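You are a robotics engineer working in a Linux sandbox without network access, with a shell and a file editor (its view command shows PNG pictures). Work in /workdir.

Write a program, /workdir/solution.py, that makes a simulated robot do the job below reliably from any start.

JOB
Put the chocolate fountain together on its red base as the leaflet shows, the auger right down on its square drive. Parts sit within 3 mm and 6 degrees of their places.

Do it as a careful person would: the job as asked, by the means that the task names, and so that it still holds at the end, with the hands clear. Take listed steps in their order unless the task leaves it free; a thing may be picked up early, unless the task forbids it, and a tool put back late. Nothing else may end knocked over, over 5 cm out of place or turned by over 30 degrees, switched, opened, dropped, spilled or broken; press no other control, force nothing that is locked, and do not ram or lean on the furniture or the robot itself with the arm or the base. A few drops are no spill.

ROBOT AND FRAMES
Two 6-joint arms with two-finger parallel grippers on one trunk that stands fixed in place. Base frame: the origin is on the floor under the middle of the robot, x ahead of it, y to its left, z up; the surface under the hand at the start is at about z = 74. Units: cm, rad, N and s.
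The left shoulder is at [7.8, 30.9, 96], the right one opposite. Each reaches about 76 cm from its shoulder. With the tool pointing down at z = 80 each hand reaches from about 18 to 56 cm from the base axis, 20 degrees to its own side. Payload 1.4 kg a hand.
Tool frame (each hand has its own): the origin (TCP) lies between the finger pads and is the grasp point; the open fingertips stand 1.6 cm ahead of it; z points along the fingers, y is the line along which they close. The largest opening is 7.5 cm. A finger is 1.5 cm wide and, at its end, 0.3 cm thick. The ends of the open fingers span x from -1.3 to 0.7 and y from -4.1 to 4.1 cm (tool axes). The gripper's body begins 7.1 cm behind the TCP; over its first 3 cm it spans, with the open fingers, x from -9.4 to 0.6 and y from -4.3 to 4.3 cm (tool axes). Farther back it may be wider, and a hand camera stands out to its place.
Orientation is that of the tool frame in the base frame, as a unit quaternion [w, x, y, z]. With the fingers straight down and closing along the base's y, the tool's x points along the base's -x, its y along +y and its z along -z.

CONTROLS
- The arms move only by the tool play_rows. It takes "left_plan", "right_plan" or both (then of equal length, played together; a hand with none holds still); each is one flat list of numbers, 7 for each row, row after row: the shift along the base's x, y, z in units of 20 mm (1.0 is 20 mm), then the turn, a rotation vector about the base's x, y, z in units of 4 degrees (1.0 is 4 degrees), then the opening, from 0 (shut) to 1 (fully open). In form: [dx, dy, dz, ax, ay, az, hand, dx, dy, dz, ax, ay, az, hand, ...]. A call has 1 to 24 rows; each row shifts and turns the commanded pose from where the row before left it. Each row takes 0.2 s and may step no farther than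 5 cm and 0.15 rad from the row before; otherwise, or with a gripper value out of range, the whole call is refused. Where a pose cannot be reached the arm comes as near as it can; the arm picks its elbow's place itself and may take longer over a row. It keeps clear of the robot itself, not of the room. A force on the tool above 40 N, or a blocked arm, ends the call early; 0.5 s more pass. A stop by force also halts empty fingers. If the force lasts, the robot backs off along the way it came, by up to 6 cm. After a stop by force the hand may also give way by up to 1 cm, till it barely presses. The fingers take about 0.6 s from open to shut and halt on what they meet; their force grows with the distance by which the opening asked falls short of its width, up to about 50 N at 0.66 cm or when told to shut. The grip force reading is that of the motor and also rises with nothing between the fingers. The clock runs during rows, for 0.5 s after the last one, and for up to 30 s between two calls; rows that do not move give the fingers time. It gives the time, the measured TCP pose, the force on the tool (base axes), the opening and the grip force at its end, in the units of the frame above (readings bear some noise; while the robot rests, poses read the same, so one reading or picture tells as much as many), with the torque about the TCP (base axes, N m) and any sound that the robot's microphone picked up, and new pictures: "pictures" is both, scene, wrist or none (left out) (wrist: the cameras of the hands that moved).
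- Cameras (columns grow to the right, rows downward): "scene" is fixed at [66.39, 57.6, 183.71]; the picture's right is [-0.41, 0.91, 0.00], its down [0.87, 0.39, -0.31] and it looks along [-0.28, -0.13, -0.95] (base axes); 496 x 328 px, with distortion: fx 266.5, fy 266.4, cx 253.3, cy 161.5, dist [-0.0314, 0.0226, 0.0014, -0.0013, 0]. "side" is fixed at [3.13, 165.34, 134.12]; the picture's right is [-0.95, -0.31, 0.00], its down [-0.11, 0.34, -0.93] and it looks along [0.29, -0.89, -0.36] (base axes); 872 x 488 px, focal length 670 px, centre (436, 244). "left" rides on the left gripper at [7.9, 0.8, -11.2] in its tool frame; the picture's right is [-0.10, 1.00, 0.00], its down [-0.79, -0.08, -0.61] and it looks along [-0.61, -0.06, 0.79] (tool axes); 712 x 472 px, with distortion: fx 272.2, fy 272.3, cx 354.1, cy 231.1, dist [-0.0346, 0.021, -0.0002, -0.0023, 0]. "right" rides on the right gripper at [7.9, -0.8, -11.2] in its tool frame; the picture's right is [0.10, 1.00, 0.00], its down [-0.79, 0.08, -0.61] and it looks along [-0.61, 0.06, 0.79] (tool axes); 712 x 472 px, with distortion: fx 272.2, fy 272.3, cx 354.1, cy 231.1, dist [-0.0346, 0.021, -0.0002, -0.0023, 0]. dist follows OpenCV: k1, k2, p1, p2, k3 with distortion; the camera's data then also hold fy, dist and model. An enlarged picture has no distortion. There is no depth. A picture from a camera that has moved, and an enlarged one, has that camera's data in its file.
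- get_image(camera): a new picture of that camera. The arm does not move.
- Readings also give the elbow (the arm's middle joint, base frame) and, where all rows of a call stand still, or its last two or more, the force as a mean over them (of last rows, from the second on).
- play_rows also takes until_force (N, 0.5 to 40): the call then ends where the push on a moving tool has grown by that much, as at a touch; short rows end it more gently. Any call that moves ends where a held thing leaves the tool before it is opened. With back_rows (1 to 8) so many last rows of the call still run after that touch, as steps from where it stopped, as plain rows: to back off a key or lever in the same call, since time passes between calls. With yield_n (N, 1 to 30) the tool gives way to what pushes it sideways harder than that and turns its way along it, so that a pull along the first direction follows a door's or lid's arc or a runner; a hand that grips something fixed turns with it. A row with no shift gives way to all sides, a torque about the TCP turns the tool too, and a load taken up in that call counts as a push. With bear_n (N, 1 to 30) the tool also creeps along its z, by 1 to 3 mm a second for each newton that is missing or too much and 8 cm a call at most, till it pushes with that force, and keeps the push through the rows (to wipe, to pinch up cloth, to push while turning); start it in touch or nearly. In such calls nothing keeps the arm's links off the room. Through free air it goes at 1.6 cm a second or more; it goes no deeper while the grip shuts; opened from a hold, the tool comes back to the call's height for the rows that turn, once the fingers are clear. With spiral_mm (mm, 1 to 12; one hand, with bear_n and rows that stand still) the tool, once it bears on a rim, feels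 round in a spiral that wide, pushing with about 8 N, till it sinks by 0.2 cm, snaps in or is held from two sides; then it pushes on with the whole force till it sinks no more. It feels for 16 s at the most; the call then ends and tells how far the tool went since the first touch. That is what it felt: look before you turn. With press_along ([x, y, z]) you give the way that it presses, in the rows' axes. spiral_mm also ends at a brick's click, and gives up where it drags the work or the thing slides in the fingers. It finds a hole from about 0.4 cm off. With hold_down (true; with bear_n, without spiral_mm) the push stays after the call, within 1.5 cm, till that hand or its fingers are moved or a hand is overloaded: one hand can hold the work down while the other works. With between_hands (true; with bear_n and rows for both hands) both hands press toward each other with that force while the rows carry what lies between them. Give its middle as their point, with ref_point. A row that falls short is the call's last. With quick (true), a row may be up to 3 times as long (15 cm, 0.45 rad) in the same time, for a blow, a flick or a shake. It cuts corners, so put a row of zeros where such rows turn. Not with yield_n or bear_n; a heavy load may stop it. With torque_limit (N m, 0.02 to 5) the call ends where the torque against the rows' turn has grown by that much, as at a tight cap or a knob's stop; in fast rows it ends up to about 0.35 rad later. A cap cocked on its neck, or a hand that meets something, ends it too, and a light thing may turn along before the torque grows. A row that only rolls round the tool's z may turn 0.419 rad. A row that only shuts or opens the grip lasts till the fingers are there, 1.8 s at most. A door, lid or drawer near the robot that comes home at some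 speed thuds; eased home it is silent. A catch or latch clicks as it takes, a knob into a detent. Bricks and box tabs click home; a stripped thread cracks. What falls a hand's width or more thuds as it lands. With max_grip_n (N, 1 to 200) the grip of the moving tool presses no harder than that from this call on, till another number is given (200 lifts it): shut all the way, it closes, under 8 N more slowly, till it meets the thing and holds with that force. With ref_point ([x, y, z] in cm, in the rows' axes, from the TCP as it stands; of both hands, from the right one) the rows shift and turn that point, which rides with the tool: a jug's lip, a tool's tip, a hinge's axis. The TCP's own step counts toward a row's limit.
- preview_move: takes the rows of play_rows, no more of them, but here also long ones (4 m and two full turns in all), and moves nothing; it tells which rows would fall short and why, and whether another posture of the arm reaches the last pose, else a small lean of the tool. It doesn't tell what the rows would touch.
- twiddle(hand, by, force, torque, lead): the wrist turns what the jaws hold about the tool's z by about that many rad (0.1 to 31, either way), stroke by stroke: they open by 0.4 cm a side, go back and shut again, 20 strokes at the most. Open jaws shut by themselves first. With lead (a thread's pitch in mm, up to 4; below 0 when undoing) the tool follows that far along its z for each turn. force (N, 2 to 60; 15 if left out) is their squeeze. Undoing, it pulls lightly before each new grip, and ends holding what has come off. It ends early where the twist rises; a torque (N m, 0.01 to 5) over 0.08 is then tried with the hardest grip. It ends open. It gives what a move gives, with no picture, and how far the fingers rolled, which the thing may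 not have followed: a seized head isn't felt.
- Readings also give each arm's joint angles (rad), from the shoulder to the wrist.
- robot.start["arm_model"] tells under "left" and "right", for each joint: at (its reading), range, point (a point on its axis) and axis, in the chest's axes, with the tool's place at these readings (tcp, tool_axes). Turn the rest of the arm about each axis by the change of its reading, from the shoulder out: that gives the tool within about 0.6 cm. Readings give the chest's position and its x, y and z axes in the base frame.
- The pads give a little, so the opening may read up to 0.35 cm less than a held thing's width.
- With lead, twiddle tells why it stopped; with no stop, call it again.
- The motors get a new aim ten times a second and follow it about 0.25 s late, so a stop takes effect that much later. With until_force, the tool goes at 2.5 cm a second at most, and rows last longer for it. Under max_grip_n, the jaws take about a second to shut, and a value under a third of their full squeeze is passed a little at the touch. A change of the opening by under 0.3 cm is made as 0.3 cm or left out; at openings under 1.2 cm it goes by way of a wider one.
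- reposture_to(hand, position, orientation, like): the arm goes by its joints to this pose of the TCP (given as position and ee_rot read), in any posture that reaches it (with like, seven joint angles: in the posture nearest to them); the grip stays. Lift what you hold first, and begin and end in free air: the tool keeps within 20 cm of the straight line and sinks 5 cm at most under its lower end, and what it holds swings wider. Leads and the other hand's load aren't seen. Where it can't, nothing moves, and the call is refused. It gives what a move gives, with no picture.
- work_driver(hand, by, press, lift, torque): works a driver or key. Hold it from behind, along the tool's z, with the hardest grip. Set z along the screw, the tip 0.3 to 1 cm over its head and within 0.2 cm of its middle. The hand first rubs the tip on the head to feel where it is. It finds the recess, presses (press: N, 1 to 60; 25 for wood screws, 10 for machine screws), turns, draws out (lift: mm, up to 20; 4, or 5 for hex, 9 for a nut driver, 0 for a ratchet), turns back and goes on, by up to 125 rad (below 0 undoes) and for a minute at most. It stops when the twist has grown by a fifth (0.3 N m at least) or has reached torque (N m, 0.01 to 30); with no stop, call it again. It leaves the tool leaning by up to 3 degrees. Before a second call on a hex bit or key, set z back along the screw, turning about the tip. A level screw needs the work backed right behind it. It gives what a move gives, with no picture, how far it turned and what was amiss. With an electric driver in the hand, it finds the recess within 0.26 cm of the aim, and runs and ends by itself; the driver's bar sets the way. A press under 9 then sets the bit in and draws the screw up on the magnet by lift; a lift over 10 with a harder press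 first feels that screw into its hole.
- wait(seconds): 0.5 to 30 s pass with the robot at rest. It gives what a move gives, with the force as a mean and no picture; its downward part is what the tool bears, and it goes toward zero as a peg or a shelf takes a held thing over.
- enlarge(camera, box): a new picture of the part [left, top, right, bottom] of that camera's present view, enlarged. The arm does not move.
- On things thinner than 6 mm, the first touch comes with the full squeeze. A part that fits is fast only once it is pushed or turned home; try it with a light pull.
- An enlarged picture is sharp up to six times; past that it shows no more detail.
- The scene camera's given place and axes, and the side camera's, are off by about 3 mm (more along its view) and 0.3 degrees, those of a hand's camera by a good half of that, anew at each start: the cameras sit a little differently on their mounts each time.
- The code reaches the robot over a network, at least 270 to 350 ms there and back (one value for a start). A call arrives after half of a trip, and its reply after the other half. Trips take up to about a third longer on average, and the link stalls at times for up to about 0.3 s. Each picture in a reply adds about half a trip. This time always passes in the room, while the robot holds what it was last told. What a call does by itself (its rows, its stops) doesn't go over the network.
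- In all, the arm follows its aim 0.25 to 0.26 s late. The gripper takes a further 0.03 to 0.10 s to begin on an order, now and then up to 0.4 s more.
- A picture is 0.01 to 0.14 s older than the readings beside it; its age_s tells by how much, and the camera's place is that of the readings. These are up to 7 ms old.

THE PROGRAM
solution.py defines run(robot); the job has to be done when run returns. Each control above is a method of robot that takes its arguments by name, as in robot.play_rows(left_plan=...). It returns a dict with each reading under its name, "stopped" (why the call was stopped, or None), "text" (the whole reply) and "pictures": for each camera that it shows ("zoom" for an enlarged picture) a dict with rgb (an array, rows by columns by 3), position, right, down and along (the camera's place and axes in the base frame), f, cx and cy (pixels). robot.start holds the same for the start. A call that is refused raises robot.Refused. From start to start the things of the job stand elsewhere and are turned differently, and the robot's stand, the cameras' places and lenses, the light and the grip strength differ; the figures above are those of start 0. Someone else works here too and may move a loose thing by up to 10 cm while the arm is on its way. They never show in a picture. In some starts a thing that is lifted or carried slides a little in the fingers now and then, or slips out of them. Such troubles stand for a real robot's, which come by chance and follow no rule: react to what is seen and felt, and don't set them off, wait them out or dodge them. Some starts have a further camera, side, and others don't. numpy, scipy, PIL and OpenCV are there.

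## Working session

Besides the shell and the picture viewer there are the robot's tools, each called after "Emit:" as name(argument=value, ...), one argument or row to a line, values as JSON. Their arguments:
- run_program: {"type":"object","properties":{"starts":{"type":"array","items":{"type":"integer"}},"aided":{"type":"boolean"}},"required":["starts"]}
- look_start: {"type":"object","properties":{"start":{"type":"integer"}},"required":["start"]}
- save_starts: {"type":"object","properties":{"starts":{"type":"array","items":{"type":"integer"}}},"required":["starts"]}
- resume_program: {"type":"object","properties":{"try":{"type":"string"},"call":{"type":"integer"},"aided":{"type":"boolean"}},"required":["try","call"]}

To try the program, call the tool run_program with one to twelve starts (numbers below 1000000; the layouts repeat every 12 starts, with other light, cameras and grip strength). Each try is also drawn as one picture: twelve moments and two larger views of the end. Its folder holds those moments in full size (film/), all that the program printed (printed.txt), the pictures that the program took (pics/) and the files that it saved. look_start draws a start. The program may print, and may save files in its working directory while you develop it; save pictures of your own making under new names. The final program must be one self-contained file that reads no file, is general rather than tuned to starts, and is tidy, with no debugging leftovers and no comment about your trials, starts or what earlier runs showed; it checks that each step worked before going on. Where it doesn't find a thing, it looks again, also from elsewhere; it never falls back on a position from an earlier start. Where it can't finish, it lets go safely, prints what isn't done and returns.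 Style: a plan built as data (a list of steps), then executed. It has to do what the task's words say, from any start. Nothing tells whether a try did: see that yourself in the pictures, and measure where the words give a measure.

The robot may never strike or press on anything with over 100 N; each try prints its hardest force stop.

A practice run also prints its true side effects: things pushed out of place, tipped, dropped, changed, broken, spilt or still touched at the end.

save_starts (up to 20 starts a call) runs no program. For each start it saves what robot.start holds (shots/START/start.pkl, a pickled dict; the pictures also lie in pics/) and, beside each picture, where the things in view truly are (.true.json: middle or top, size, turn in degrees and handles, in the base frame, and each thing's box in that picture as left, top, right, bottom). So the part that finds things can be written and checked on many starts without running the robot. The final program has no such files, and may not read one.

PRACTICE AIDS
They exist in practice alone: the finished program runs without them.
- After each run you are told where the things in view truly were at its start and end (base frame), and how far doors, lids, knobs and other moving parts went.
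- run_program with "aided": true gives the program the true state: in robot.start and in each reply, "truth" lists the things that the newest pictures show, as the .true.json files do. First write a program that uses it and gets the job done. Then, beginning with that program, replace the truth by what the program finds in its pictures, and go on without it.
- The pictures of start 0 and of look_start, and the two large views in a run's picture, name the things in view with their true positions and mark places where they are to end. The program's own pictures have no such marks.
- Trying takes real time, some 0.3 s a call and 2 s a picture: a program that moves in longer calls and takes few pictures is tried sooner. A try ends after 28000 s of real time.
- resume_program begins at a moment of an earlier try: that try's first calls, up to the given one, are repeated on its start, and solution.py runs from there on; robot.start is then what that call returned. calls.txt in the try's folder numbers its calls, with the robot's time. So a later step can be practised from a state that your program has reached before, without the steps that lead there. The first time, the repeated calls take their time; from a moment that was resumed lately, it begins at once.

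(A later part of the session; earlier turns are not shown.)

```bash
cd /workdir && cat src/e_arm.py src/f_planner.py
```

```text
# ------------------------------------------------------------------ one arm

# How far a hand's error drifts as the arm moves, and the least step of each joint (rad).
DRIFT = spread(0.08, 0.12)
LEAST_STEP = np.array([0.7, 1.5, 1.5, 2, 2, 4]) / 1000


class Stuck(Exception):
    """The job cannot be finished."""


class Setback(Exception):
    """A step did not work and has to be looked at again."""


class Lost(Setback):
    """A thing has to be sought afresh."""

    def __init__(self, name, last, why="is not where it was"):
        super().__init__(f"the {name} {why}")
        self.name, self.last = name, last


def gape(grip):
    """How far the fingers open for a grip."""
    return min(grip.width + 2.2, 3.3 * grip.width, Arm.WIDEST)


def eased(count):
    """The shares of a way that is gone in about so many steps, slowly at both ends."""
    steps = np.r_[0.4, 0.8, np.ones(int(count)), 0.7, 0.35] if count > 1 else np.ones(1)
    return np.cumsum(steps) / steps.sum()


def hand_balls(width):
    """Balls (x, y, z, radius) that stand for a hand, in the tool's frame."""
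    finger = [(0.38, 0.15, 1.28, 0.32), (-0.45, 0.15, 1.28, 0.32), (0.3, 0.3, 0.3, 0.4),
              (-0.9, 0.3, 0.3, 0.4), (0.1, 0.5, -1, 0.6), (-1.4, 0.5, -1, 0.6),
              (-0.1, 0.8, -2.5, 0.8), (-2.2, 0.8, -2.5, 0.8),
              *((x, 1.1, -4.3, 1.1) for x in (-0.4, -2.2, -4)),
              *((x, 1.2, -6.5, 1.3) for x in (-0.6, -3, -5.5, -8))]
    return np.array([*((x, side * (width / 2 + y), z, r)
                       for x, y, z, r in finger for side in (-1, 1)),
                     *((x, y, -8.2, 1.15) for x in np.linspace(-8.4, -0.4, 7) for y in (-1, 1)),
                     *((x, y, -8.4, 1.5) for x in (-8, -4.4, -0.8) for y in (-3.2, 3.2)),
                     (-8, 0, -10.5, 2.2), (-4.4, 0, -10.8, 3.3), (-4.4, 0, -13.8, 3.2),
                     (0.5, 0, -12.2, 1.2), (3, 0, -12.2, 1.2), (5.5, 0, -12.2, 1.4),
                     (8.7, 0, -12.1, 1.75)])


class Arm:
    """One arm: its readings, what the pictures have shown of its errors, and its moves.

    The errors are a twist of its stand, each joint's zero and backlash, a twist of the hand
    and a further one that drifts as the arm moves.
    """

    STAND, ZERO, LASH, HAND, DRIFT = (slice(6 * i, 6 * i + 6) for i in range(5))
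    ERRORS = 30
    WIDEST, CLOSE = 7.5, 2.0

    def __init__(self, robot, side):
        self.robot, self.side, self.chain = robot, side, Chain(robot.start, side)
        self.errors = np.zeros(self.ERRORS)
        self.errors[self.LASH] = np.array([0.1, 0.1, 0.03, 0.03, 0.06, 0.03]) * DEG
        self.friction = np.array([4.0, 15, 13, 12, 11, 9]) / 1000
        self.sag, self.slack = np.zeros(6), np.zeros(6)
        self.q, self.width = self.reading(robot.start)
        self.aim, self.opening, self.travel = self.q, self.WIDEST, 0.0
        self.mount = inv(self.chain.forward(self.q)) @ camera_pose(robot.start["pictures"][side])
        self.load = self.hold = self.grip = self.lifted = None
        self.margin, self.shunned = 2 * self.CLOSE, []

    @property
    def held(self):
        """Where the held part is."""
        return self.tool @ self.hold

    def carry(self, T, pace=0.7, learn=True):
        """Bring the held part to a pose."""
        self.move(T @ inv(self.hold), pace, learn)

    @property
    def burden(self):
        return (BULK[self.load], self.hold) if self.load else None

    def reading(self, reply):
        """The joint angles, made finer with the tool's pose, and the fingers' gap."""
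        w, *xyz = reply[self.side + "_ee_rot"]
        q = np.array(reply[self.side + "_joint angles"], float)[JOINTS]
        T, scale = self.chain.forward(q), np.array([1, 1, 1, 20, 20, 20])
        miss = np.r_[reply[self.side + "_position"] - T[:3, 3],
                     rotvec(Rotation.from_quat([*xyz, w]).as_matrix() @ T[:3, :3].T)] * scale
        J = self.chain.jacobian(q) * scale[:, None]
        finer = q + np.linalg.solve(J.T @ J + 30 * np.eye(6), J.T @ miss)
        return finer, reply[self.side + "_width"]

    def first_doubt(self):
        """Covariance of the errors: turns of some degrees that shift the tool but little."""
        doubt = np.zeros((self.ERRORS, self.ERRORS))
        for part, block in ((self.STAND, spread(1.5, 1.5)),
                            (self.ZERO, np.eye(6) * (2.5 * DEG) ** 2),
                            (self.LASH, np.eye(6) * (0.06 * DEG) ** 2),
                            (self.HAND, spread(0.25, 0.4)), (self.DRIFT, DRIFT)):
            doubt[part, part] = block
        H = self.slopes(self.tool[:3, 3])[:3]
        return doubt - doubt @ H.T @ np.linalg.solve(H @ doubt @ H.T + 0.8 * np.eye(3), H @ doubt)

    def ends(self):
        return (twisted(self.errors[self.STAND], self.chain.hub),
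                twisted(self.errors[self.HAND] + self.errors[self.DRIFT], np.zeros(3)))

    @property
    def angles(self):
        """The joint angles less the backlash."""
        return self.q - self.errors[self.LASH] * self.slack

    @property
    def tool(self):
        """Where the tool truly is."""
        stand, hand = self.ends()
        return stand @ self.chain.forward(self.angles + self.errors[self.ZERO]) @ hand

    def slopes(self, pivot):
        """How the tool's true pose, as a twist about a pivot, changes with the errors."""
        tool = self.tool
        to_pivot = lever(tool[:3, 3], pivot)
        joints = to_pivot @ self.chain.jacobian(self.angles + self.errors[self.ZERO])
        hand = to_pivot @ np.kron(np.eye(2), tool[:3, :3])
        return np.hstack([lever(self.chain.hub, pivot), joints, -joints * self.slack, hand, hand])

    def solve(self, tools):
        """Joint angles for true tool poses, and how much farther the arm could stretch."""
        stand, hand = self.ends()
        q, stretch = self.chain.inverse(inv(stand) @ tools @ inv(hand))
        return q - self.errors[self.ZERO], stretch

    def balls(self, tools, width):
        """Centres and radii of the balls that stand for the hand and the arm at some poses."""
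        hand = hand_balls(width)
        _, points, axes = self.chain.frames(self.solve(tools)[0] + self.errors[self.ZERO])
        elbow, pitch, wrist = points[:, 2], points[:, 3], points[:, 4]
        links = [wrist, wrist + 6.5 * axes[:, 4] * self.chain.signs[4],
                 *(pitch + share * (elbow - pitch) for share in np.linspace(0, 1, 6))]
        centres = [apply_each(tools, hand[:, :3]), apply(self.ends()[0], np.stack(links, 1))]
        return np.concatenate(centres, 1), np.r_[hand[:, 3], np.full(len(links), 4.3)]

    def line(self, start, goal, pace, turn=0.1):
        """Tool poses from one to another, round the shoulder."""
        hub, places, tilts = self.chain.hub, [], []
        for T in (start, goal):
            x, y, z = T[:3, 3] - hub
            bearing, heading = np.arctan2(y, x), np.arctan2(-T[0, 1], T[1, 1])
            places.append([bearing, np.hypot(x, y), z, bearing + wrap(heading - bearing)])
            tilts.append(rot(-heading * UP) @ T[:3, :3])
        first, change = np.array(places[0]), np.subtract(places[1], places[0])
        tip = rotvec(tilts[1] @ tilts[0].T)
        length = np.linalg.norm([change[0] * max(first[1], places[1][1]), *change[1:3]])
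        angle = np.hypot(change[3], np.linalg.norm(tip))
        path = []
        for share in eased(max(length / pace, angle / turn)):
            bearing, radius, z, heading = first + share * change
            path.append(pose(hub + [radius * np.cos(bearing), radius * np.sin(bearing), z],
                             rot(heading * UP) @ rot(share * tip) @ tilts[0]))

    def sweep(self, start, goal, turn=0.05):
        """Tool poses from one to another, with each joint turning evenly."""
        stand, hand = self.ends()
        first, last = self.solve(np.array([start, goal]))[0] + self.errors[self.ZERO]
        shares = eased(np.linalg.norm((last - first) * [1, 1, 1, 0.5, 0.5, 0.4]) / turn)
        return stand @ self.chain.frames(first + np.outer(shares, last - first))[0] @ hand

    def follow(self, path, learn=True):
        """Go through true tool poses, leading each joint by its friction and backlash."""
        at, aim, way, aims = self.angles, self.aim, np.zeros(6), []
        for target in np.clip(self.solve(path)[0], *self.chain.limits):
            moves = abs(target - at) > LEAST_STEP
            way, at = np.where(moves, np.sign(target - at), way), np.where(moves, target, at)
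            lead = self.sag + way * (self.friction + self.errors[self.LASH])
            aim = np.where(moves, target + lead, aim)
            aims.append(aim)
        self.play(aims)
        if learn:
            short = np.clip(at - self.angles, -0.012, 0.012) * abs(way)
            self.sag = self.sag + 0.35 * short
            self.friction = np.clip(self.friction + 0.15 * short * way, 0.002, 0.03)

    def play(self, aims):
        """Send rows that command the joints to each aim in turn."""
        last, rows = self.chain.forward(self.aim), []
        for T in self.chain.frames(np.array(aims))[0]:
            row = np.r_[(T - last)[:3, 3] / 2, rotvec(T[:3, :3] @ last[:3, :3].T) / (4 * DEG)]
            count = 1 + int(max(np.linalg.norm(row[:3]) / 2.4, np.linalg.norm(row[3:]) / 2.1))
            rows += [[*(row / count), self.opening / self.WIDEST]] * count
            last = T
        self.aim = aims[-1]
        for chunk in np.array_split(np.array(rows), 1 + (len(rows) - 1) // 24):
            self.heed(self.robot.play_rows(**{self.side + "_plan": chunk.ravel().tolist()}))

    def rest(self):
        """Wait till the arm has stopped swinging."""
        for _ in range(4):
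            before = self.chain.forward(self.q)
            self.heed(self.robot.wait(seconds=0.5))
            if np.linalg.norm((self.chain.forward(self.q) - before)[:3, 3]) < 0.2:
                break

    def heed(self, reply):
        """Take in the readings, and react to a stop or to the loss of the held part."""
        q, self.width = self.reading(reply)
        self.slack = np.clip(self.slack + (q - self.q) / (0.12 * DEG), -1, 1)
        self.travel += float(np.linalg.norm(q - self.q))
        self.q = q
        if reply["stopped"]:
            self.aim = q
        if self.load and ("left the tool" in str(reply["stopped"])
                          or self.width < max(self.grip.width - 0.9, 0.25 * self.grip.width)):
            dropped, self.load = self.load, None
            self.open_to(gape(self.grip))
            raise Lost(dropped, self.held)
        if reply["stopped"]:
            raise Setback(f"the {self.side} arm was {reply['stopped']}")

    def move(self, goal, pace, learn=True):
        self.follow(self.line(self.tool, goal, pace), learn)

    def settle(self, goal, point):
        """Move till a point of the tool is right where a goal pose has it."""
        for _ in range(4):
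            miss = apply(goal, point) - apply(self.tool, point)
            askew = np.linalg.norm(rotvec(goal[:3, :3] @ self.tool[:3, :3].T))
            if np.hypot(*miss[:2]) < 0.18 and abs(miss[2]) < 0.13 and askew < 1.2 * DEG:
                return
            self.move(goal, 1.0)

    def relax(self):
        """Stop pushing on whatever the hand touches."""
        self.play([self.q + self.sag + np.clip(self.aim - self.q - self.sag, -0.5 * self.friction,
                                               0.5 * self.friction)])

    def open_to(self, width):
        self.opening = float(width)
        self.play([self.aim] * 2)


# ---------------------------------------------------------------- planning

TURNS = np.arange(36) * 10 * DEG
HOPELESS = 40
COLUMN = Shape([(0, 0, 0), (6, 0, 0), (6, 14, 0), (0, 14, 0)])
STAND = Post([(12, 52, 0), (12, 52, 7)]), pose([3.7, 0, 82.4])
ROBOT = [("stand", *STAND), *(("shoulder", COLUMN, pose([6, y, 88])) for y in (30, -30))]

Choice = namedtuple("Choice", "cost arm grasp grip", defaults=[None] * 3)


def backed(tools, share=1.0):
    """Tool poses drawn up and a little back, clear of what lay between the fingers."""
    way, across = 6 * UP - tools[..., :3, 2] * [1.5, 1.5, 0], tools[..., :3, 1]
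    return shifted(tools, share * (way - across * (way * across).sum(-1, keepdims=True)))


def seat_of(step, poses):
    """Where a part is to end."""
    guide = "drive" if step.part == "auger" and "drive" in poses else "base"
    return pose([*poses[step.onto][:2, 3], poses["base"][2, 3] + step.seat],
                rot(yaw(poses[guide]) * UP))


def rise_of(step, T, poses):
    """How far a part has to be lifted from a pose to come free."""
    on_base = np.hypot(*(T[:2, 3] - poses["base"][:2, 3])) < 2
    return max(2.6, on_base * (poses["base"][2, 3] + step.gates[0][0] + 1.3 - T[2, 3]))


def grasps_of(step):
    """Tool poses in the part's frame, by kind and turn; each kind's cost and grip."""
    grips, first = zip(*(
        (grip, pose(grip.point, tool_axes(0, tilt * DEG) @ rot(roll * DEG * UP))
         @ pose(np.negative(grip.touch)))
        for grip in step.grips for tilt in grip.tilts for roll in grip.rolls))
    return spun(TURNS) @ np.array(first)[:, None], 0.25 * np.arange(len(grips)), grips


def room(arm, tools, width, poses, close=(), load=None):
    """The least gaps at each tool pose: to the things, and to the table and close things."""
    centres, radii = arm.balls(tools, width)
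    if load is not None:
        shape, hold = load
        rims = np.vstack([circle(r, 18) + z * UP for r, z in zip(shape.r, shape.z) if r])
        centres = np.concatenate([centres, apply_each(tools, apply(hold, rims))], 1)
        radii = np.r_[radii, np.full(len(rims), 0.1)]
    gaps = np.array([np.full(len(tools), 9.0), (centres[..., 2] - radii).min(1) - TABLE])
    for name, shape, T in [*((name, BULK[name], T) for name, T in poses.items()), *ROBOT]:
        own = apply(inv(T), centres)
        near = (np.hypot(own[..., 0], own[..., 1]) - radii < shape.radius + 5) & (
            abs(own[..., 2] - shape.height / 2) - radii < shape.height / 2 + 5)
        gap = np.full(near.shape, 9.0)
        gap[near] = shape.distance(own[near])
        kind = int(name in close)
        gaps[kind] = np.minimum(gaps[kind], (gap - radii).min(1))
    return gaps


def strain(arm, tools, spare=0.15):
    """The cost of the arm's postures; infinite where it has not some reach to spare."""
    q, stretch = arm.solve(tools)
    leeway = np.minimum(q - arm.chain.limits[0], arm.chain.limits[1] - q).min(1)
    cost = (0.8 / np.maximum(stretch, 0.1) + 0.1 / np.maximum(leeway, 0.01)
            + 0.6 * (q[:, 4] - np.pi / 2) ** 2 + 0.2 * q[:, 5] ** 2)
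    return np.where((stretch > spare) & (leeway > 0.05), cost, np.inf)


def handling(arm, step, T, tools, grip, poses):
    """The cost of taking or leaving a part at a pose with each of some tool poses."""
    rise = rise_of(step, T, poses)
    others = {name: P for name, P in poses.items() if name != step.part}
    ways = [(backed(tools, share), {**others, step.part: T}) for share in (0, 0.5, 1)]
    ways += [(shifted(tools, share * rise * UP), others) for share in (0.5, 1)]
    cost = np.max([strain(arm, way) for way, _ in ways], 0) + 3 * abs(tools[:, 2, 1])
    for failed in arm.shunned:
        cost += 2 * (np.linalg.norm(tools[:, :3, :3] - failed[:3, :3], axis=(1, 2)) < 0.2)
    crowding = np.zeros(len(tools))
    for way, things in ways:
        free = np.isfinite(cost + crowding)
        if free.any():
            wide, tight = room(arm, way[free], gape(grip), things, [step.part])
            crowding[free] = np.maximum(crowding[free], np.where(
                (wide > 0.5) & (tight > 0), 0.6 * np.maximum(2.2 - wide, 0) ** 2, np.inf))
    return cost + crowding


def grasp_costs(arm, step, T, poses, wanted=None):
    """The cost of handling a part at a pose, by kind of grasp and turn."""
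    grasps, _, grips = grasps_of(step)
    costs = np.full(grasps.shape[:2], np.inf)
    for grip in step.grips:
        kinds = np.array([g is grip for g in grips]) & (True if wanted is None else wanted)
        if kinds.any():
            costs[kinds] = handling(arm, step, T, (T @ grasps[kinds]).reshape(-1, 4, 4), grip,
                                    poses).reshape(-1, len(TURNS))
    return costs


def cheapest(arm, step, costs):
    grasps, liking, grips = grasps_of(step)
    costs = costs + liking[:, None]
    kind, turn = np.unravel_index(costs.argmin(), costs.shape)
    return Choice(costs[kind, turn], arm, grasps[kind, turn], grips[kind])


def seating_costs(arm, step, poses):
    """The cost of putting a part in its place, by the grasp that holds it."""
    costs = grasp_costs(arm, step, seat_of(step, poses), poses)
    period = len(TURNS) // 4 if step.part == "auger" and "drive" in poses else 1
    return np.min([np.roll(costs, k, 1) for k in range(0, len(TURNS), period)], 0)


def best_turn(arm, step, T, poses, by=5):
    """How to turn a held part about its axis to leave it at a pose: the cost and the turn."""
    turns = spun(np.arange(0, 360, by) * DEG)
    costs = handling(arm, step, T, T @ turns @ inv(arm.hold), arm.grip, poses)
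    return costs.min(), turns[costs.argmin()]


def seating_turn(arm, step, poses):
    return best_turn(arm, step, seat_of(step, poses), poses, 90 if step.twists else 5)


def ground_of(poses):
    """The part of the table that the things show to be there."""
    feet = [T[:2, 3] + way * BULK[name].radius * (name != "board")
            for name, T in poses.items() for way in spun(TURNS)[:, :2, 0]]
    return Solid([(x, y, z) for x, y in feet for z in (0, 2 * TABLE)])


def clear_at(spots, name, radius, poses):
    """Which spots of the table leave a part clear of other things."""
    clear = np.ones(len(spots), bool)
    for other, T in poses.items():
        for height in (0.5, 2, 4) if other != name else ():
            clear &= BULK[other].distance(apply(inv(T), spots + height * UP)) > radius
            clear &= np.hypot(*(spots - middle_of(other, T))[:, :2].T) > radius
    return clear


def free_spots(name, radius, poses, ground):
    """Spots on the table's known ground where there is room for a part."""
    spots = np.array([(x, y, TABLE) for x in range(20, 80, 3) for y in range(-60, 90, 3)])
    spots = spots[ground.distance(spots) < 0.5 - min(radius, 3.5)]
    return spots[clear_at(spots, name, radius + 2, poses)]


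def bearing_of(arm, point):
    return np.arctan2(*(point[:2] - arm.chain.hub[:2])[::-1])


def range_of(arm, T):
    return np.hypot(*(T[:2, 3] - arm.chain.hub[:2]))


class Prospect:
    """The ways to bring a part to its place, once the parts before it are in theirs."""

    def __init__(self, arms, step, poses):
        self.arms, self.step, self.poses, self.later = arms, step, poses, dict(poses)
        for earlier in PLAN[:list(STEPS).index(step.part)]:
            self.later[earlier.part] = seat_of(earlier, self.later)
        self.seating = {arm: seating_costs(arm, step, self.later) for arm in arms}
        self.least = min(costs.min() for costs in self.seating.values())

    def direct(self, T, error=0):
        """The best grasp that takes the part from a pose straight to its place."""
        things = {name: shifted(P, error) for name, P in self.later.items()}
        return min((cheapest(arm, self.step, costs + grasp_costs(
            arm, self.step, shifted(T, error), things, np.isfinite(costs).any(1)))
            for arm, costs in self.seating.items()), key=lambda choice: choice.cost)

    def worst(self, T):
        """The cost of that, should the robot stand a little off from where it seems to."""
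        return max(self.direct(T, error).cost for error in circle(1.5, 5))

    def stopover(self, T, able, leaving, ground, may_lie=True):
        """The best choice that leaving(pose) offers for a pose on the table, and that pose."""
        name, best = self.step.part, (Choice(np.inf), None)
        placing = [arm for arm in self.arms if np.isfinite(self.seating[arm]).any()] or able
        ways = [(UPRIGHT, BULK[name].radius, 12, 50)]
        if name in SIDE and may_lie:
            ways.append((lying(name, 30), max(BULK[name].height / 2, 3), 3, 12))
        for rests, radius, fewest, most in ways:
            spots = free_spots(name, radius, self.poses, ground)
            awkward = 0.15 * np.linalg.norm(spots - T[:3, 3], axis=1)
            for group in (able, placing):
                far = np.array([np.hypot(*(spots - arm.chain.hub)[:, :2].T) for arm in group])
                awkward += np.maximum(abs(far - 48) - 10, 0).min(0)
            for rank, spot in enumerate(spots[np.argsort(awkward)][:most]):
                for rest in rests:
                    P = shifted(rest, spot - middle_of(name, rest) * [1, 1, 0])
                    choice = leaving(P)
                    if choice.cost + min(self.least, HOPELESS) < best[0].cost:
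                        cost = choice.cost + min(self.direct(P).cost, HOPELESS)
                        if cost < best[0].cost:
                            best = choice._replace(cost=cost), P
                if rank >= fewest and best[0].cost < HOPELESS:
                    return best
        return best

    def detour(self, ground, due):
        """The best grasp and pose for first moving the part to where it can be taken later on."""
        step = self.step._replace(grips=self.step.grips + self.step.spares)
        T = self.poses[step.part]
        taking = {arm: grasp_costs(arm, step, T, self.poses) for arm in self.arms}
        able = [arm for arm in self.arms if np.isfinite(taking[arm]).any()]

        def leaving(P):
            return min((cheapest(arm, step, taking[arm] + grasp_costs(
                arm, step, P, self.poses, np.isfinite(taking[arm]).any(1)).min(1)[:, None])
                for arm in able), key=lambda choice: choice.cost)

        if not able:
            return Choice(np.inf), None
        return self.stopover(T, able, leaving, ground, may_lie=due or lean(T) > 0.5)

    def refuge(self, arm, ground):
        """The best pose on the table for the part as a hand holds it."""
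        return self.stopover(arm.held, [arm], lambda P: Choice(
            best_turn(arm, self.step, P, self.poses)[0]), ground)[1]

    def haul(self, arm, ground):
        """The best way to hook the part by its opening with the held one, and where to draw it."""
        name, T = self.step.part, self.poses[self.step.part]
        others = {other: P for other, P in self.poses.items() if other != name}
        hooks = np.array([
            pose((SHAPES[name].height - 0.8) * UP,
                 tool_axes(bearing_of(arm, T[:3, 3]) + aside * DEG, tilt * DEG) @ arm.hold[:3, :3])
            for aside, tilt in product(range(-30, 31, 6), range(30, 106, 3))])
        slants = np.array([lean(hook) / DEG for hook in hooks])
        hooks, slants = hooks[slants < 52], slants[slants < 52]

        def leaving(P):
            way = np.linspace(T[:3, 3], P[:3, 3], 8)
            if not clear_at(way[1:], name, SHAPES[name].radius + 0.7, self.poses).all():
                return Choice(np.inf)
            costs = 0.004 * (slants - 30) ** 2 + 0.2 * np.linalg.norm(way[-1] - way[0])
            tools = np.vstack([shifted(hooks, spot + high * UP)
                               for spot in way for high in (0, 3)]) @ inv(arm.hold)
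            wide = room(arm, tools, arm.width, others, load=arm.burden)[0]
            costs += np.where(wide > 1, strain(arm, tools), np.inf).reshape(-1, len(hooks)).max(0)
            return Choice(costs.min(), arm, hooks[costs.argmin()])

        return self.stopover(T, [arm], leaving, ground, may_lie=False)


def waypoints(arm, ends):
    """Poses that a way between two others might pass: above them, and scattered round them."""
    hub, chance, tools = arm.chain.hub, np.random.default_rng(0), []
    for T in ends:
        out = (T[:3, 3] - hub) * [1, 1, 0]
        for radius, height in product((99, 60, 50, 40), np.arange(T[2, 3] + 3, 122, 3)):
            inward = out * min(0, radius / np.linalg.norm(out) - 1)
            tools.append(shifted(T, (height - T[2, 3]) * UP + inward))
        for size in np.linspace(0.2, 1, 70):
            swivel, turn, tip, far, high = size * chance.uniform(-1, 1, 5)
            R = rot(0.8 * turn * UP) @ T[:3, :3] @ rot([0, 0.5 * tip, 0])
            point = T[:3, 3] + unit(out) * 7 * (far - size) + (14 * size + 12 * high) * UP
            tools.append(about(hub, rot(0.5 * swivel * UP)) @ pose(point, R))
    return np.array(tools)


def route(arm, goal, poses):
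    """A short path of tool poses that keeps the arm and its load clear of the things."""
    ends = np.array([arm.tool, goal])

    def gaps(tools):
        wide, low = room(arm, tools, arm.width, poses, load=arm.burden)
        return np.minimum(wide, low + 0.5)

    def free(tools, margin):
        away = np.linalg.norm(tools[:, None, :3, 3] - ends[:, :3, 3], axis=2)
        need = np.minimum((at_ends - 0.3 + 0.06 * margin * away).min(1), margin)
        return (np.isfinite(strain(arm, tools)) | (away.min(1) < 2.5)) & (gaps(tools) >= need)

    at_ends, passes = gaps(ends), waypoints(arm, ends)
    for leg_of, margin in product((partial(arm.line, pace=2.8, turn=0.12), arm.sweep),
                                  arm.margin * np.array([1, 0.7, 0.45])):
        nodes = np.vstack([ends, passes[free(passes, margin)]])
        places = np.c_[nodes[:, :3, 3], 6 * nodes[:, :3, :3].reshape(-1, 9)]
        lengths, lines = np.linalg.norm(places[:, None] - places, axis=2) + 4, {}
        while len(lines) < 600:
            way, before = [1], dijkstra(lengths, indices=0, return_predecessors=True)[1]
            while way[0] > 0:
                way.insert(0, before[way[0]])
            if way[0] < 0:
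                break
            legs = list(zip(way, way[1:]))
            for a, b in set(legs) - set(lines):
                lines[a, b] = leg_of(nodes[a], nodes[b])
                if not free(lines[a, b], margin).all():
                    lengths[a, b] = np.inf
                    lengths[a, 2:] += 0.5 * (a > 1)
                    lengths[2:, b] += 0.5 * (b > 1)
            if all(lengths[leg] < np.inf for leg in legs):
                return np.vstack([lines[leg] for leg in legs])
    raise Setback(f"the {arm.side} arm finds no free way")
```

```bash
cd /workdir && cat src/g_world.py; cat dev/hook.py; cat dev/tr.sh
```

```text
# -------------------------------------------------------- what is where

# The ways in which each thing may rest, in groups that are tried one after the other, and by
# how much its height and its turn may differ when it stands.
RESTS = {
    "base": [UPRIGHT],
    **{name: [UPRIGHT, propped(name)] for name in ("bowl", "large", "middle", "small")},
    "board": [()],
    "auger": [shifted(spun(np.arange(0, 360, 45) * DEG), UP),
              np.vstack([lying("auger", 6) @ turn for turn in spun(TURNS[::12])])],
    "tower": [shifted(UPRIGHT, 0.5 * UP), lying("tower", 6)],
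    "crown": [UPRIGHT, [pose(2.7 * UP, rot([0, np.pi, 0]))], lying("crown", 15)],
}
HEIGHT_DOUBT = {"tower": 0.5, "auger": 0.05}
YAW_DOUBT = {"board": 3, "auger": 15, "drive": 5}
GOOD, SURE = 0.5, 0.72
WHOLE_TABLE = np.array([52.0, 20, TABLE]), 72
OVERHANG = STAND[0], shifted(STAND[1], [1.5, 0, 0])


def twirl(name, T, share=1.0):
    """The doubt about a thing's turn round its own axis."""
    twist = np.r_[0, 0, 0, T[:3, 2]] * YAW_DOUBT.get(name, 0) * DEG * share
    return np.outer(twist, twist)


def looseness(name, T, askew=False):
    """The doubt about a thing that rests on the table or, if askew, partly on something else."""
    standing = lean(T) < 0.5
    return (spread([0.5, 0.5, HEIGHT_DOUBT.get(name, 0.02) if standing else 0.03],
                   [0.1, 0.1, 0.1 if standing or lean(T) > 3 else 3])
            + twirl(name, T) + askew * spread(0.7, 6) + is_propped(T) * spread(0.3, 4))


class World:
    """The things' poses and the arms' errors, kept together in one Kalman filter."""

    def __init__(self, robot):
        self.robot, self.chance = robot, np.random.default_rng(0)
        self.arms = [Arm(robot, side) for side in ("left", "right")]
        self.poses, self.fountain, self.missing, self.ground = {}, ["base"], list(RESTS), None
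        self.slots, size = {}, 0
        for key in [*self.arms, *SHAPES]:
            count = Arm.ERRORS if key in self.arms else 6
            self.slots[key], size = np.arange(size, size + count), size + count
        self.doubt = np.zeros((size, size))
        for arm in self.arms:
            self.forget(arm, arm.first_doubt())

    def forget(self, key, doubt, follows=None):
        """Give something a fresh doubt, added to that of the thing it stands on, if any."""
        slot = self.slots[key]
        source = slot if follows is None else self.slots[follows]
        carry = np.diag([1, 1, 1, 0, 0, 0]) if follows else np.zeros((len(slot), len(slot)))
        self.doubt[slot] = carry @ self.doubt[source]
        self.doubt[:, slot] = self.doubt[:, source] @ carry
        self.doubt[np.ix_(slot, slot)] += doubt

    def put(self, name, T, doubt=None):
        """Note that a thing rests somewhere, loose."""
        self.poses[name] = T
        self.forget(name, looseness(name, T) if doubt is None else doubt)

    def fix(self, name, T):
        """Note that a part is fitted on the base."""
        self.poses[name] = T
        self.fountain += [name] * (name not in self.fountain)
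        self.forget(name, spread([0.07, 0.07, 0.05], [0.3, 0.3, YAW_DOUBT.get(name, 0.1)]), "base")

    def remove(self, name):
        self.poses.pop(name, None)
        self.fountain = [fitted for fitted in self.fountain if fitted != name]

    def lose(self, name, last):
        """Note that a thing has to be sought, and reckon with it under its last place."""
        self.missing += [name] * (name not in self.missing)
        if name not in self.poses:
            self.put(name, pose([*middle_of(name, last)[:2], TABLE]))

    def others(self, *names):
        return [(SHAPES[name], T) for name, T in self.poses.items() if name not in names]

    @property
    def loose(self):
        """The things that stand by themselves, as far as their places are known."""
        return [name for name in self.poses if name not in self.fountain[1:] + self.missing]

    def group(self, name):
        """A thing with what is fitted on it."""
        return self.fountain if name == "base" else [name]

    # The hand cameras.

    def hand_view(self, arm):
        view = View(self.robot.get_image(camera=arm.side)["pictures"][arm.side])
        view.pose = arm.tool @ arm.mount
        view.riders = [(solid, inv(arm.mount)) for solid in gripper_solids(arm.width)]
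        view.cover(*OVERHANG)
        return view

    def drift(self, arm):
        """Allow for the hand's error changing as it moves, and for things being nudged."""
        keep, slot = np.exp(-arm.travel / 0.5), self.slots[arm][Arm.DRIFT]
        arm.errors[Arm.DRIFT] *= keep
        arm.travel = 0.0
        self.doubt[slot] *= keep
        self.doubt[:, slot] *= keep
        self.doubt[np.ix_(slot, slot)] += (1 - keep ** 2) * DRIFT
        for name, axis in product(self.poses, (0, 1)):
            slot = [self.slots[each][axis] for each in self.group(name)]
            self.doubt[np.ix_(slot, slot)] += 0.015 ** 2

    def predict(self, arm, view, name):
        """A fit that starts where a thing should show, and that twist's slopes by the state."""
        T = self.poses[name]
        slopes = np.zeros((6, len(self.doubt)))
        slopes[:, self.slots[name]], slopes[:, self.slots[arm]] = np.eye(6), -arm.slopes(T[:3, 3])
        sight = T[:3, 3] + SHAPES[name].height / 2 * T[:3, 2] - view.eye
        unmodelled = spread(0.02 + 0.001 * np.linalg.norm(sight), 0.3)
        unmodelled[:3, :3] += np.outer(sight, sight) * 0.005 ** 2
        return Fit(view, [(SHAPES[name], T)], slopes @ self.doubt @ slopes.T + unmodelled,
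                   self.others(name)), slopes

    def absorb(self, arm, fit, slopes):
        """Correct the whole state by one thing's fit."""
        gain = self.doubt @ slopes.T @ fit.stiffness
        change = gain @ fit.twist
        self.doubt = self.doubt - gain @ (fit.prior - fit.doubt) @ gain.T
        self.doubt = (self.doubt + self.doubt.T) / 2
        for each in self.arms:
            each.errors += change[self.slots[each]]
        for name, T in self.poses.items():
            self.poses[name] = twisted(change[self.slots[name]], T[:3, 3]) @ T
        fit.view.pose = arm.tool @ arm.mount

    def observe(self, arm, view, name):
        """Fit a thing where it should show, or close by if it was nudged, and learn from that."""
        fit, slopes = self.predict(arm, view, name)
        fit = fit.search()
        if fit.merit < SURE - 0.1 and fit.count > 100 and name not in self.fountain:
            doubt = looseness(name, self.poses[name], askew=lean(self.poses[name]) > 0.5)
            wide = Fit(view, fit.start, fit.prior + doubt, fit.others).search()
            if wide.merit > max(GOOD, fit.merit + 0.1):
                self.doubt[np.ix_(*[self.slots[name]] * 2)] += doubt
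                fit = wide
        if fit.merit > 0.9 * GOOD:
            self.absorb(arm, fit, slopes)
        return fit

    def check_hold(self, arm, view):
        """Find the held part in the hand, seeking ever farther if it seems to have slid."""
        tool, shape, T = arm.tool, SHAPES[arm.load], arm.held
        axes = lever(tool[:3, 3], T[:3, 3]) @ np.kron(np.eye(2), tool[:3, :3])
        rocking = 8 if arm.grip.width < 1 else 2
        firm, slid = (axes @ spread(*doubt) @ axes.T + twirl(arm.load, T, 0.15) for doubt in (
            ([0.12, 0.1, 0.12], [1, 1.5, 1]), ([0.4, 0.2, 0.4], [rocking, 5, 2])))
        best = Fit(view, [(shape, T)], firm, self.others()).search()

        def better(start, prior):
            fit = Fit(view, [(shape, start)], prior, self.others()).search()
            gains = fit.support > best.support + 0.04 and fit.count > 0.7 * best.count
            return fit if gains else best

        for sunk in (0, 0, 1, 2, 3, 0, 0.5, 1.5, 2.5, 0, 1, 2):
            if best.support < 0.65:
                nearby = twisted(self.chance.multivariate_normal(np.zeros(6), slid / 2), T[:3, 3])
                best = better(nearby @ shifted(T, -sunk * UP), slid)
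                best = better(best.pose, firm)
        if best.support > 0.8 * GOOD:
            arm.hold = inv(tool) @ best.pose
        view.cover(shape, arm.held)
        return best

    def look(self, arm):
        """Take a picture with a hand's camera and learn from it; gives it and each thing's fit."""
        arm.rest()
        self.drift(arm)
        view = self.hand_view(arm)
        fits = {arm.load: self.check_hold(arm, view)} if arm.load else {}
        sizes = {name: len(outline(view, [(SHAPES[name], T)], self.others(name))[0])
                 for name, T in self.poses.items()
                 if name not in self.missing and np.linalg.norm(T[:3, 3] - view.eye) < 55}
        for name in sorted(sizes, key=sizes.get, reverse=True):
            if sizes[name] >= 25:
                fits[name] = self.observe(arm, view, name)
        return view, fits

    # Searching.

    def scene_view(self):
        view = View(self.robot.get_image(camera="scene")["pictures"]["scene"])
        view.cover(*OVERHANG)
        for arm in self.arms:
            (centres,), radii = arm.balls(arm.tool[None], arm.width)
            upper = np.linspace(centres[-1], arm.chain.hub, 6)
            view.cover(Balls(np.vstack([centres, upper]), np.r_[radii, [4.3] * 6] + 0.5), pose())
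            if arm.load:
                view.cover(BULK[arm.load], arm.held)
        return view

    def enlarged(self, camera, view, parts, border):
        """A close view of some placed parts through a camera that has taken a view."""
        pixels = view.project([apply(T, z * UP) + (shape.radius + border) * np.array([x, y, 0])
                               for shape, T in parts for z in (0, shape.height)
                               for x, y in product((-1, 1), repeat=2)])
        share = np.clip((np.ptp(pixels, axis=0) / view.size).max(), 1 / 6, 1)
        corner = np.clip((pixels.min(0) + pixels.max(0) - share * view.size) / 2, 0,
                         (1 - share) * view.size)
        box = [int(v) for v in (*corner, *(corner + share * view.size))]
        close = View(self.robot.enlarge(camera=camera, box=box)["pictures"]["zoom"])
        close.pose, close.riders = view.pose, view.riders
        return close

    def may_rest(self, name, T):
        """Whether a thing could be at a pose, for all the things known."""
        middle = middle_of(name, T)
        gaps = {other: np.hypot(*(middle_of(other, P) - middle)[:2])
                / (SHAPES[name].radius + SHAPES[other].radius) for other, P in self.poses.items()
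                if other not in (*self.group(name), *self.missing)}
        if min(np.linalg.norm(middle - arm.chain.hub) for arm in self.arms) > 86:
            return False
        if is_propped(T):
            return 0.4 < min(gaps.values(), default=1) < 1
        return all(gap > 0.75 or "board" in (name, other) for other, gap in gaps.items())

    def bare(self, view, points):
        """Which points show the table or the board."""
        bare, wood = view.tints(points)
        if "base" in self.poses:
            bare |= wood & (np.linalg.norm(points - self.poses["base"][:3, 3], axis=-1) < 50)
        return bare | self.on_board(points)

    def on_board(self, points):
        return "board" in self.poses and (
            abs(apply(inv(self.poses["board"]), points)[..., :2]) < [10.5, 4]).all(-1)

    def borne(self, name, T):
        """A pose on the table, raised if the board is under it."""
        return shifted(T, UP) if name not in HEIGHT_DOUBT and self.on_board(T[:3, 3]) else T

    def halo(self, view, parts, others):
        """The share of bare table round a thing; a drawing on the leaflet has little."""
        shape, T = parts[0]
        axis = apply(T, np.linspace(0, shape.height, 3)[:, None] * UP) * [1, 1, 0] + TABLE * UP
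        ring = np.vstack(axis[:, None] + circle(shape.radius + 1.5))
        ring = ring[view.plain(ring, parts + others)]
        return self.bare(view, ring).mean() if len(ring) > 8 else 1

    def unexplained(self, view, names):
        """A mask of the pixels that the things known, but for some, do not account for."""
        known = {n: T for n, T in self.poses.items() if n not in (*names, *self.missing)}
        board = known.pop("board", None)
        clear = view.uncovered([(SHAPES[name], T) for name, T in known.items()])
        if board is not None:
            rim = view.project(apply(board, SHAPES["board"].lines[4:8])[:, 0])
            cv2.polylines(clear, [np.clip(rim, -9999, 9999).round().astype(np.int32)], True, 0, 5)
        return clear

    def leads(self, name, view, centre, reach):
        """For each way of resting, rough fits at the likeliest places of a thing near a point."""
        names = self.group(name)
        own = [(SHAPES[n], inv(self.poses[name]) @ self.poses[n] if n != name else np.eye(4))
               for n in names]
        others, clear = self.others(*names, *self.missing), self.unexplained(view, names)
        spots = table_spots(view, centre, reach)
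        spots = spots[(spots[:, 0] > 15) & (not self.ground or self.ground.distance(spots) < 25)]
        rings = spots[:, None] + circle(SHAPES[name].radius + 2)
        spots = spots[(self.bare(view, rings) | (clear[view.pixel(rings)] == 0)).mean(1) > 0.3]
        maps = np.where(clear, view.loose_maps, 0.3)

        def placed(T):
            return [(shape, T @ P) for shape, P in own]

        def distinct(ranked, count):
            kept = []
            for score, T in sorted(ranked, key=lambda entry: -entry[0]):
                if len(kept) < count and self.may_rest(name, T) and all(
                        np.linalg.norm(middle_of(name, T) - middle_of(name, P)) > 2.5
                        or T[:3, 2] @ P[:3, 2] < 0.9 for _, P in kept):
                    kept.append((score, T))
            return kept

        for rests in RESTS[name] if len(spots) else ():
            seeds = scan_for_board(view, spots) if name == "board" else []
            for rest in (shifted(rest, TABLE * UP) for rest in rests):
                seeds += [(score, self.borne(name, shifted(rest, shift)))
                          for score, shift in scan(view, maps, placed(rest), spots)]
            seeds = [(score + 0.25 * min(self.halo(view, placed(T), others), 0.8), T)
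                     for score, T in distinct(seeds, 80)]
            fits = [(score, Fit(view, placed(T), looseness(name, T), others).refine())
                    for score, T in distinct(seeds, 24)]
            ranked = [(score + fit.merit + 0.25 * self.halo(view, fit.parts, others)
                       + 0.15 * clear[view.pixel(outline(view, fit.parts)[0])].mean(), fit.pose)
                      for score, fit in fits if fit.count]
            yield [Fit(view, placed(T), looseness(name, T), others) for _, T in distinct(ranked, 5)]

    def odds(self, name, view, fit):
        """What the surroundings say for or against a fit."""
        pegged = name == "auger" and lean(fit.pose) < 0.1 and self.on_board(fit.pose[:3, 3])
        return (0.1 * (pegged or name == "board")
                - 0.5 * max(0.6 - self.halo(view, fit.parts, fit.others), 0))

    def hunt(self, name, camera, view, centre, reach, askew=False):
        """Seek a thing on the table near a point, checking the likeliest places close up."""
        best, credit = None, GOOD
        for leads in self.leads(name, view, centre, reach):
            for lead in leads:
                close = self.enlarged(camera, view, lead.parts, 2.5) if camera else view
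                for loose in (0, 1) if askew else (0,):
                    prior = looseness(name, lead.pose, loose)
                    fit = Fit(close, lead.parts, prior, lead.others).search()
                    belief = fit.merit + self.odds(name, view, fit) - 0.1 * loose
                    if belief > credit:
                        best, credit = fit, belief
                if best and best.view is close and credit > SURE - 0.1:
                    break
            if credit > SURE:
                break
        return best

    def adopt(self, name, fit):
        """Take on the pose of a thing that was found, and of what is fitted on it."""
        self.put(name, fit.pose, fit.prior)
        for fitted, (_, T) in list(zip(self.group(name), fit.parts))[1:]:
            self.fix(fitted, T)
        self.missing = [other for other in self.missing if other != name]

    def hints(self, name):
        """Where a thing is most likely to be, if anything tells."""
        marks = (name, "board") if name == "auger" else (name,)
        return [self.poses[mark][:3, 3] for mark in marks if mark in self.poses][:1]

    def survey(self, camera, view, askew=False):
        """Seek the missing things in a camera's view, first where each is most likely."""
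        for name in self.missing:
            for place in [(hint, 14) for hint in self.hints(name)] + [WHOLE_TABLE]:
                fit = self.hunt(name, camera, view, *place, askew)
                if fit:
                    self.adopt(name, fit)
                    break

    def read_turn(self, arm, view, name, T, turns, doubt):
        """The best fit of a thing, turned by any of some angles, in a hand's close view."""
        close = self.enlarged(arm.side, view, [(SHAPES[name], T)], 1.5)
        return max((Fit(close, [(SHAPES[name], T @ turn)], doubt + twirl(name, T),
                        self.others(name, "base")).search() for turn in spun(turns)),
                   key=lambda fit: fit.merit)


# ---- development hook
import pickle, time, os, traceback
import builtins
_TRACE = []
def tprint(*a):
    if not _TRACE: _TRACE.append(open('trace.txt', 'w'))
    builtins.print(*a, file=_TRACE[0], flush=True)
def print(*a):
    builtins.print(*a); tprint('###', *a)
class Tap:
    def __init__(s, robot):
        s.r, s.start, s.Refused, s.log, s.truth, s.n = robot, robot.start, robot.Refused, [], {}, 0
        s.file = open('log.pkl', 'wb'); pickle.dump(robot.start, s.file); s.note(robot.start); s.spent = {}; s.time = 0; s.last = robot.start
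    def note(s, r):
        for t in r.get('truth') or []: s.truth[t['name']] = t
        s.fresh = {t['name'] for t in r.get('truth') or []}
    def __getattr__(s, name):
        def call(**k):
            t0 = time.time(); r = getattr(s.r, name)(**k); s.n += 1; s.spent[name] = s.spent.get(name, 0) + time.time() - t0
            if r.get('pictures'): s.note(r)
            keep = dict(r); keep['pictures'] = {c: {**p, 'rgb': cv2.imencode('.png', p['rgb'])[1]} for c, p in (r.get('pictures') or {}).items()}
            pickle.dump(('call', (name, k, keep)), s.file); s.last = r; s.time = r.get('time_s', getattr(s, 'time', 0))
            if r.get('stopped'): print('   STOPPED', s.n, r['stopped'][:70])
            return r
        return call
LONG={'base':'fountain base','bowl':'fountain bowl','auger':'fountain auger','tower':'fountain tower','large':'large fountain tier','middle':'middle fountain tier','small':'small fountain tier','crown':'fountain crown','board':'peg board'}
def versus(tap, name, T):
    t = tap.truth.get(LONG.get(name))
    if t is None or name == 'drive': return ''
    c = apply(T, [0, 0, t['size'][2] / 2]); g = np.array(t['centre'], float)
    if name == 'base': g[:2] += rot([0, 0, t['yaw'] * DEG])[:2, 1] * 0.4
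    return f"err{np.round(c - g, 2).tolist()} tilt {lean(T) / DEG:.1f}/{t['tilt']}" + (f" yaw {wrap(yaw(T) - t['yaw'] * DEG) / DEG:.0f}" if name in ('auger', 'board') else '')
def overlay(view, fits, fn):
    im = cv2.resize(np.clip((view.image / 16) ** 2 - 12, 0, 255).astype(np.uint8), None, fx=1.5, fy=1.5, interpolation=cv2.INTER_CUBIC)
    for name, (parts, others, col, txt) in fits.items():
        p, _ = outline(view, parts, others)
        px = (view.project(p) + .5) * 1.5 - .5
        for a in px: cv2.circle(im, tuple((a * 16).astype(int)), 8, col, -1, cv2.LINE_AA, 4)
        if len(px): cv2.putText(im, txt, tuple(px.mean(0).astype(int)), 0, .45, (255, 255, 0), 1, cv2.LINE_AA)
    cv2.putText(im, fn, (4, 14), 0, .5, (255, 255, 0), 1, cv2.LINE_AA)
    cv2.imwrite(fn, im[..., ::-1], [cv2.IMWRITE_JPEG_QUALITY, 85])
def snapshot(w):
    return dict(poses=dict(w.poses), doubt=w.doubt.copy(), fountain=list(w.fountain), arms=[{k: copy(v) for k, v in a.__dict__.items() if k not in ('robot', 'chain', 'grip')} for a in w.arms])
SNAPS = []
_look = World.look
def look(self, arm, *a, **k):
    tap = self.robot; pickle.dump(('snap', (tap.n, arm.side, snapshot(self))), tap.file); before = arm.tool; hold = arm.hold
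    view, fits = _look(self, arm, *a, **k)
    d = arm.tool[:3, 3] - before[:3, 3]
    tprint(f"  look {tap.n} {arm.side[0]} w{arm.width} {np.round(arm.tool[:3, 3], 1).tolist()} corr {np.round(d, 2).tolist()} {np.linalg.norm(rotvec(arm.tool[:3, :3] @ before[:3, :3].T)) / DEG:.2f}deg", ' '.join(f"{n}:{f.support:.2f}/{f.count}" for n, f in fits.items()))
    if arm.load and hold is not None:
        T = arm.tool @ arm.hold
        tprint(f"      held {arm.load} off seat {np.round((T - seat_of(next(s for s in PLAN if s.part == arm.load), self.poses))[:3, 3], 2).tolist()} moved {np.round(arm.tool[:3, :3] @ (arm.hold - hold)[:3, 3], 2).tolist()} {np.linalg.norm(rotvec(arm.hold[:3, :3] @ hold[:3, :3].T)) / DEG:.1f}deg", versus(tap, arm.load, T) if LONG[arm.load] in tap.fresh else '', '|', versus(tap, self.fountain[-1], self.poses[self.fountain[-1]]).split(' tilt')[0])
    riders = view.riders; view.riders = riders[:4]; show = {}
    for n, f in fits.items():
        T = arm.tool @ arm.hold if n == arm.load else self.poses.get(n, f.pose)
        show[n] = ([(SHAPES[n], T)], self.others(n) + ([(SHAPES[arm.load], arm.tool @ arm.hold)] if arm.load and n != arm.load else []), (0, 255, 255) if n == arm.load else (255, 0, 255) if f.merit > .45 else (255, 0, 0), f"{n} {f.support:.2f}")
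    overlay(view, show, f"look{tap.n:04d}.jpg"); view.riders = riders
    return view, fits
World.look = look
_search = Fit.search
def _hunt(self, name, *a, _h=World.hunt, **k):
    seen = []; outer = Fit.search
    def search(f, *aa, **kk):
        r = _search(f, *aa, **kk); seen.append(r); return r
    Fit.search = search; t0 = time.time()
    try: ok = _h(self, name, *a, **k)
    finally: Fit.search = outer
    tprint(f"  hunt {self.robot.n} {name} {bool(ok)} {time.time() - t0:.1f}s", [(*np.round(f.pose[:2, 3]).astype(int).tolist(), round(float(f.merit), 2)) for f in seen], versus(self.robot, name, ok.pose) if ok else '')
    return ok
World.hunt = _hunt
def _glance(self, _g=Hands.glance):
    seen = []; names = self.world.loose; t0 = time.time()
    def search(f, *aa, **kk):
        r = _search(f, *aa, **kk); seen.append(r); return r
    Fit.search = search
    try: _g(self)
    finally:
        Fit.search = _search
        tprint(f"  glance {self.world.robot.n} {time.time() - t0:.1f}s", ' '.join(f"{n}:{f.support:.2f}/{f.count}" for n, f in zip(names, seen)))
Hands.glance = _glance
def _trace(cls, name):
    f = getattr(cls, name)
    def g(self, *a, **k):
        tap = getattr(self, 'world', self).robot
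        def s(x):
            if isinstance(x, Choice): return f"{x.arm.side} t{np.arccos(-x.grasp[2, 2]) / DEG:.0f} c{x.cost:.1f} w{x.grip.width}"
            if isinstance(x, Step): return x.part
            if isinstance(x, Arm): return x.side
            if isinstance(x, np.ndarray): return np.round(x[:3, 3], 2).tolist() if x.shape == (4, 4) else ''
            return '' if callable(x) or isinstance(x, View) else round(x, 2) if isinstance(x, float) else x
        tprint(f"{name} {tap.n} t={getattr(tap, 'time', 0):.0f}", *[s(x) for x in a]); r = f(self, *a, **k)
        if name == 'read_turn': tprint('   turn', a[2], round(r.merit, 2), round(yaw(r.pose) / DEG % 90, 1), np.round(r.twist, 2), versus(tap, a[2], r.pose)); overlay(r.view, {'d': (r.parts, [], (255, 0, 255), '')}, f'look{tap.n:04d}_turn.jpg')
        return r
    setattr(cls, name, g)
for _n in 'rake take set_down lower put_away seat thread home inspect park chase read_twirl'.split(): _trace(Job, _n)
_trace(World, 'read_turn')
_carry = Arm.carry
def carry(self, T, pace=0.7, learn=True):
    _carry(self, T, pace, learn); d = self.held - T
    tprint(f"        carry {self.robot.n} z{T[2, 3] - 74:.2f} miss {np.round(d[:3, 3] * 10).astype(int).tolist()}{'' if learn else ' *'}")
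Arm.carry = carry
_run = run
def run(robot):
    tap = Tap(robot); t0 = time.time()
    try: _run(tap)
    except Exception: print(traceback.format_exc())
    finally:
        print(f'real {time.time() - t0:.0f}s calls {tap.n} cpu {time.process_time():.0f}', {k: round(v) for k, v in tap.spent.items()})
        tap.file.close()
#!/bin/bash
# tr.sh RUN FROM TO [width]: trace lines between two call numbers
f=$(ls -d /workdir/runs/$(printf %03d ${1%/*})_start${1#*/})/trace.txt
awk -v a=$2 -v b=$3 '{ if ($2 ~ /^[0-9]+$/) n=$2; if (n>=a && n<=b) print }' $f | grep -v "^ *carry" | sed 's/np.float64//g' | cut -c1-${4:-190}
```

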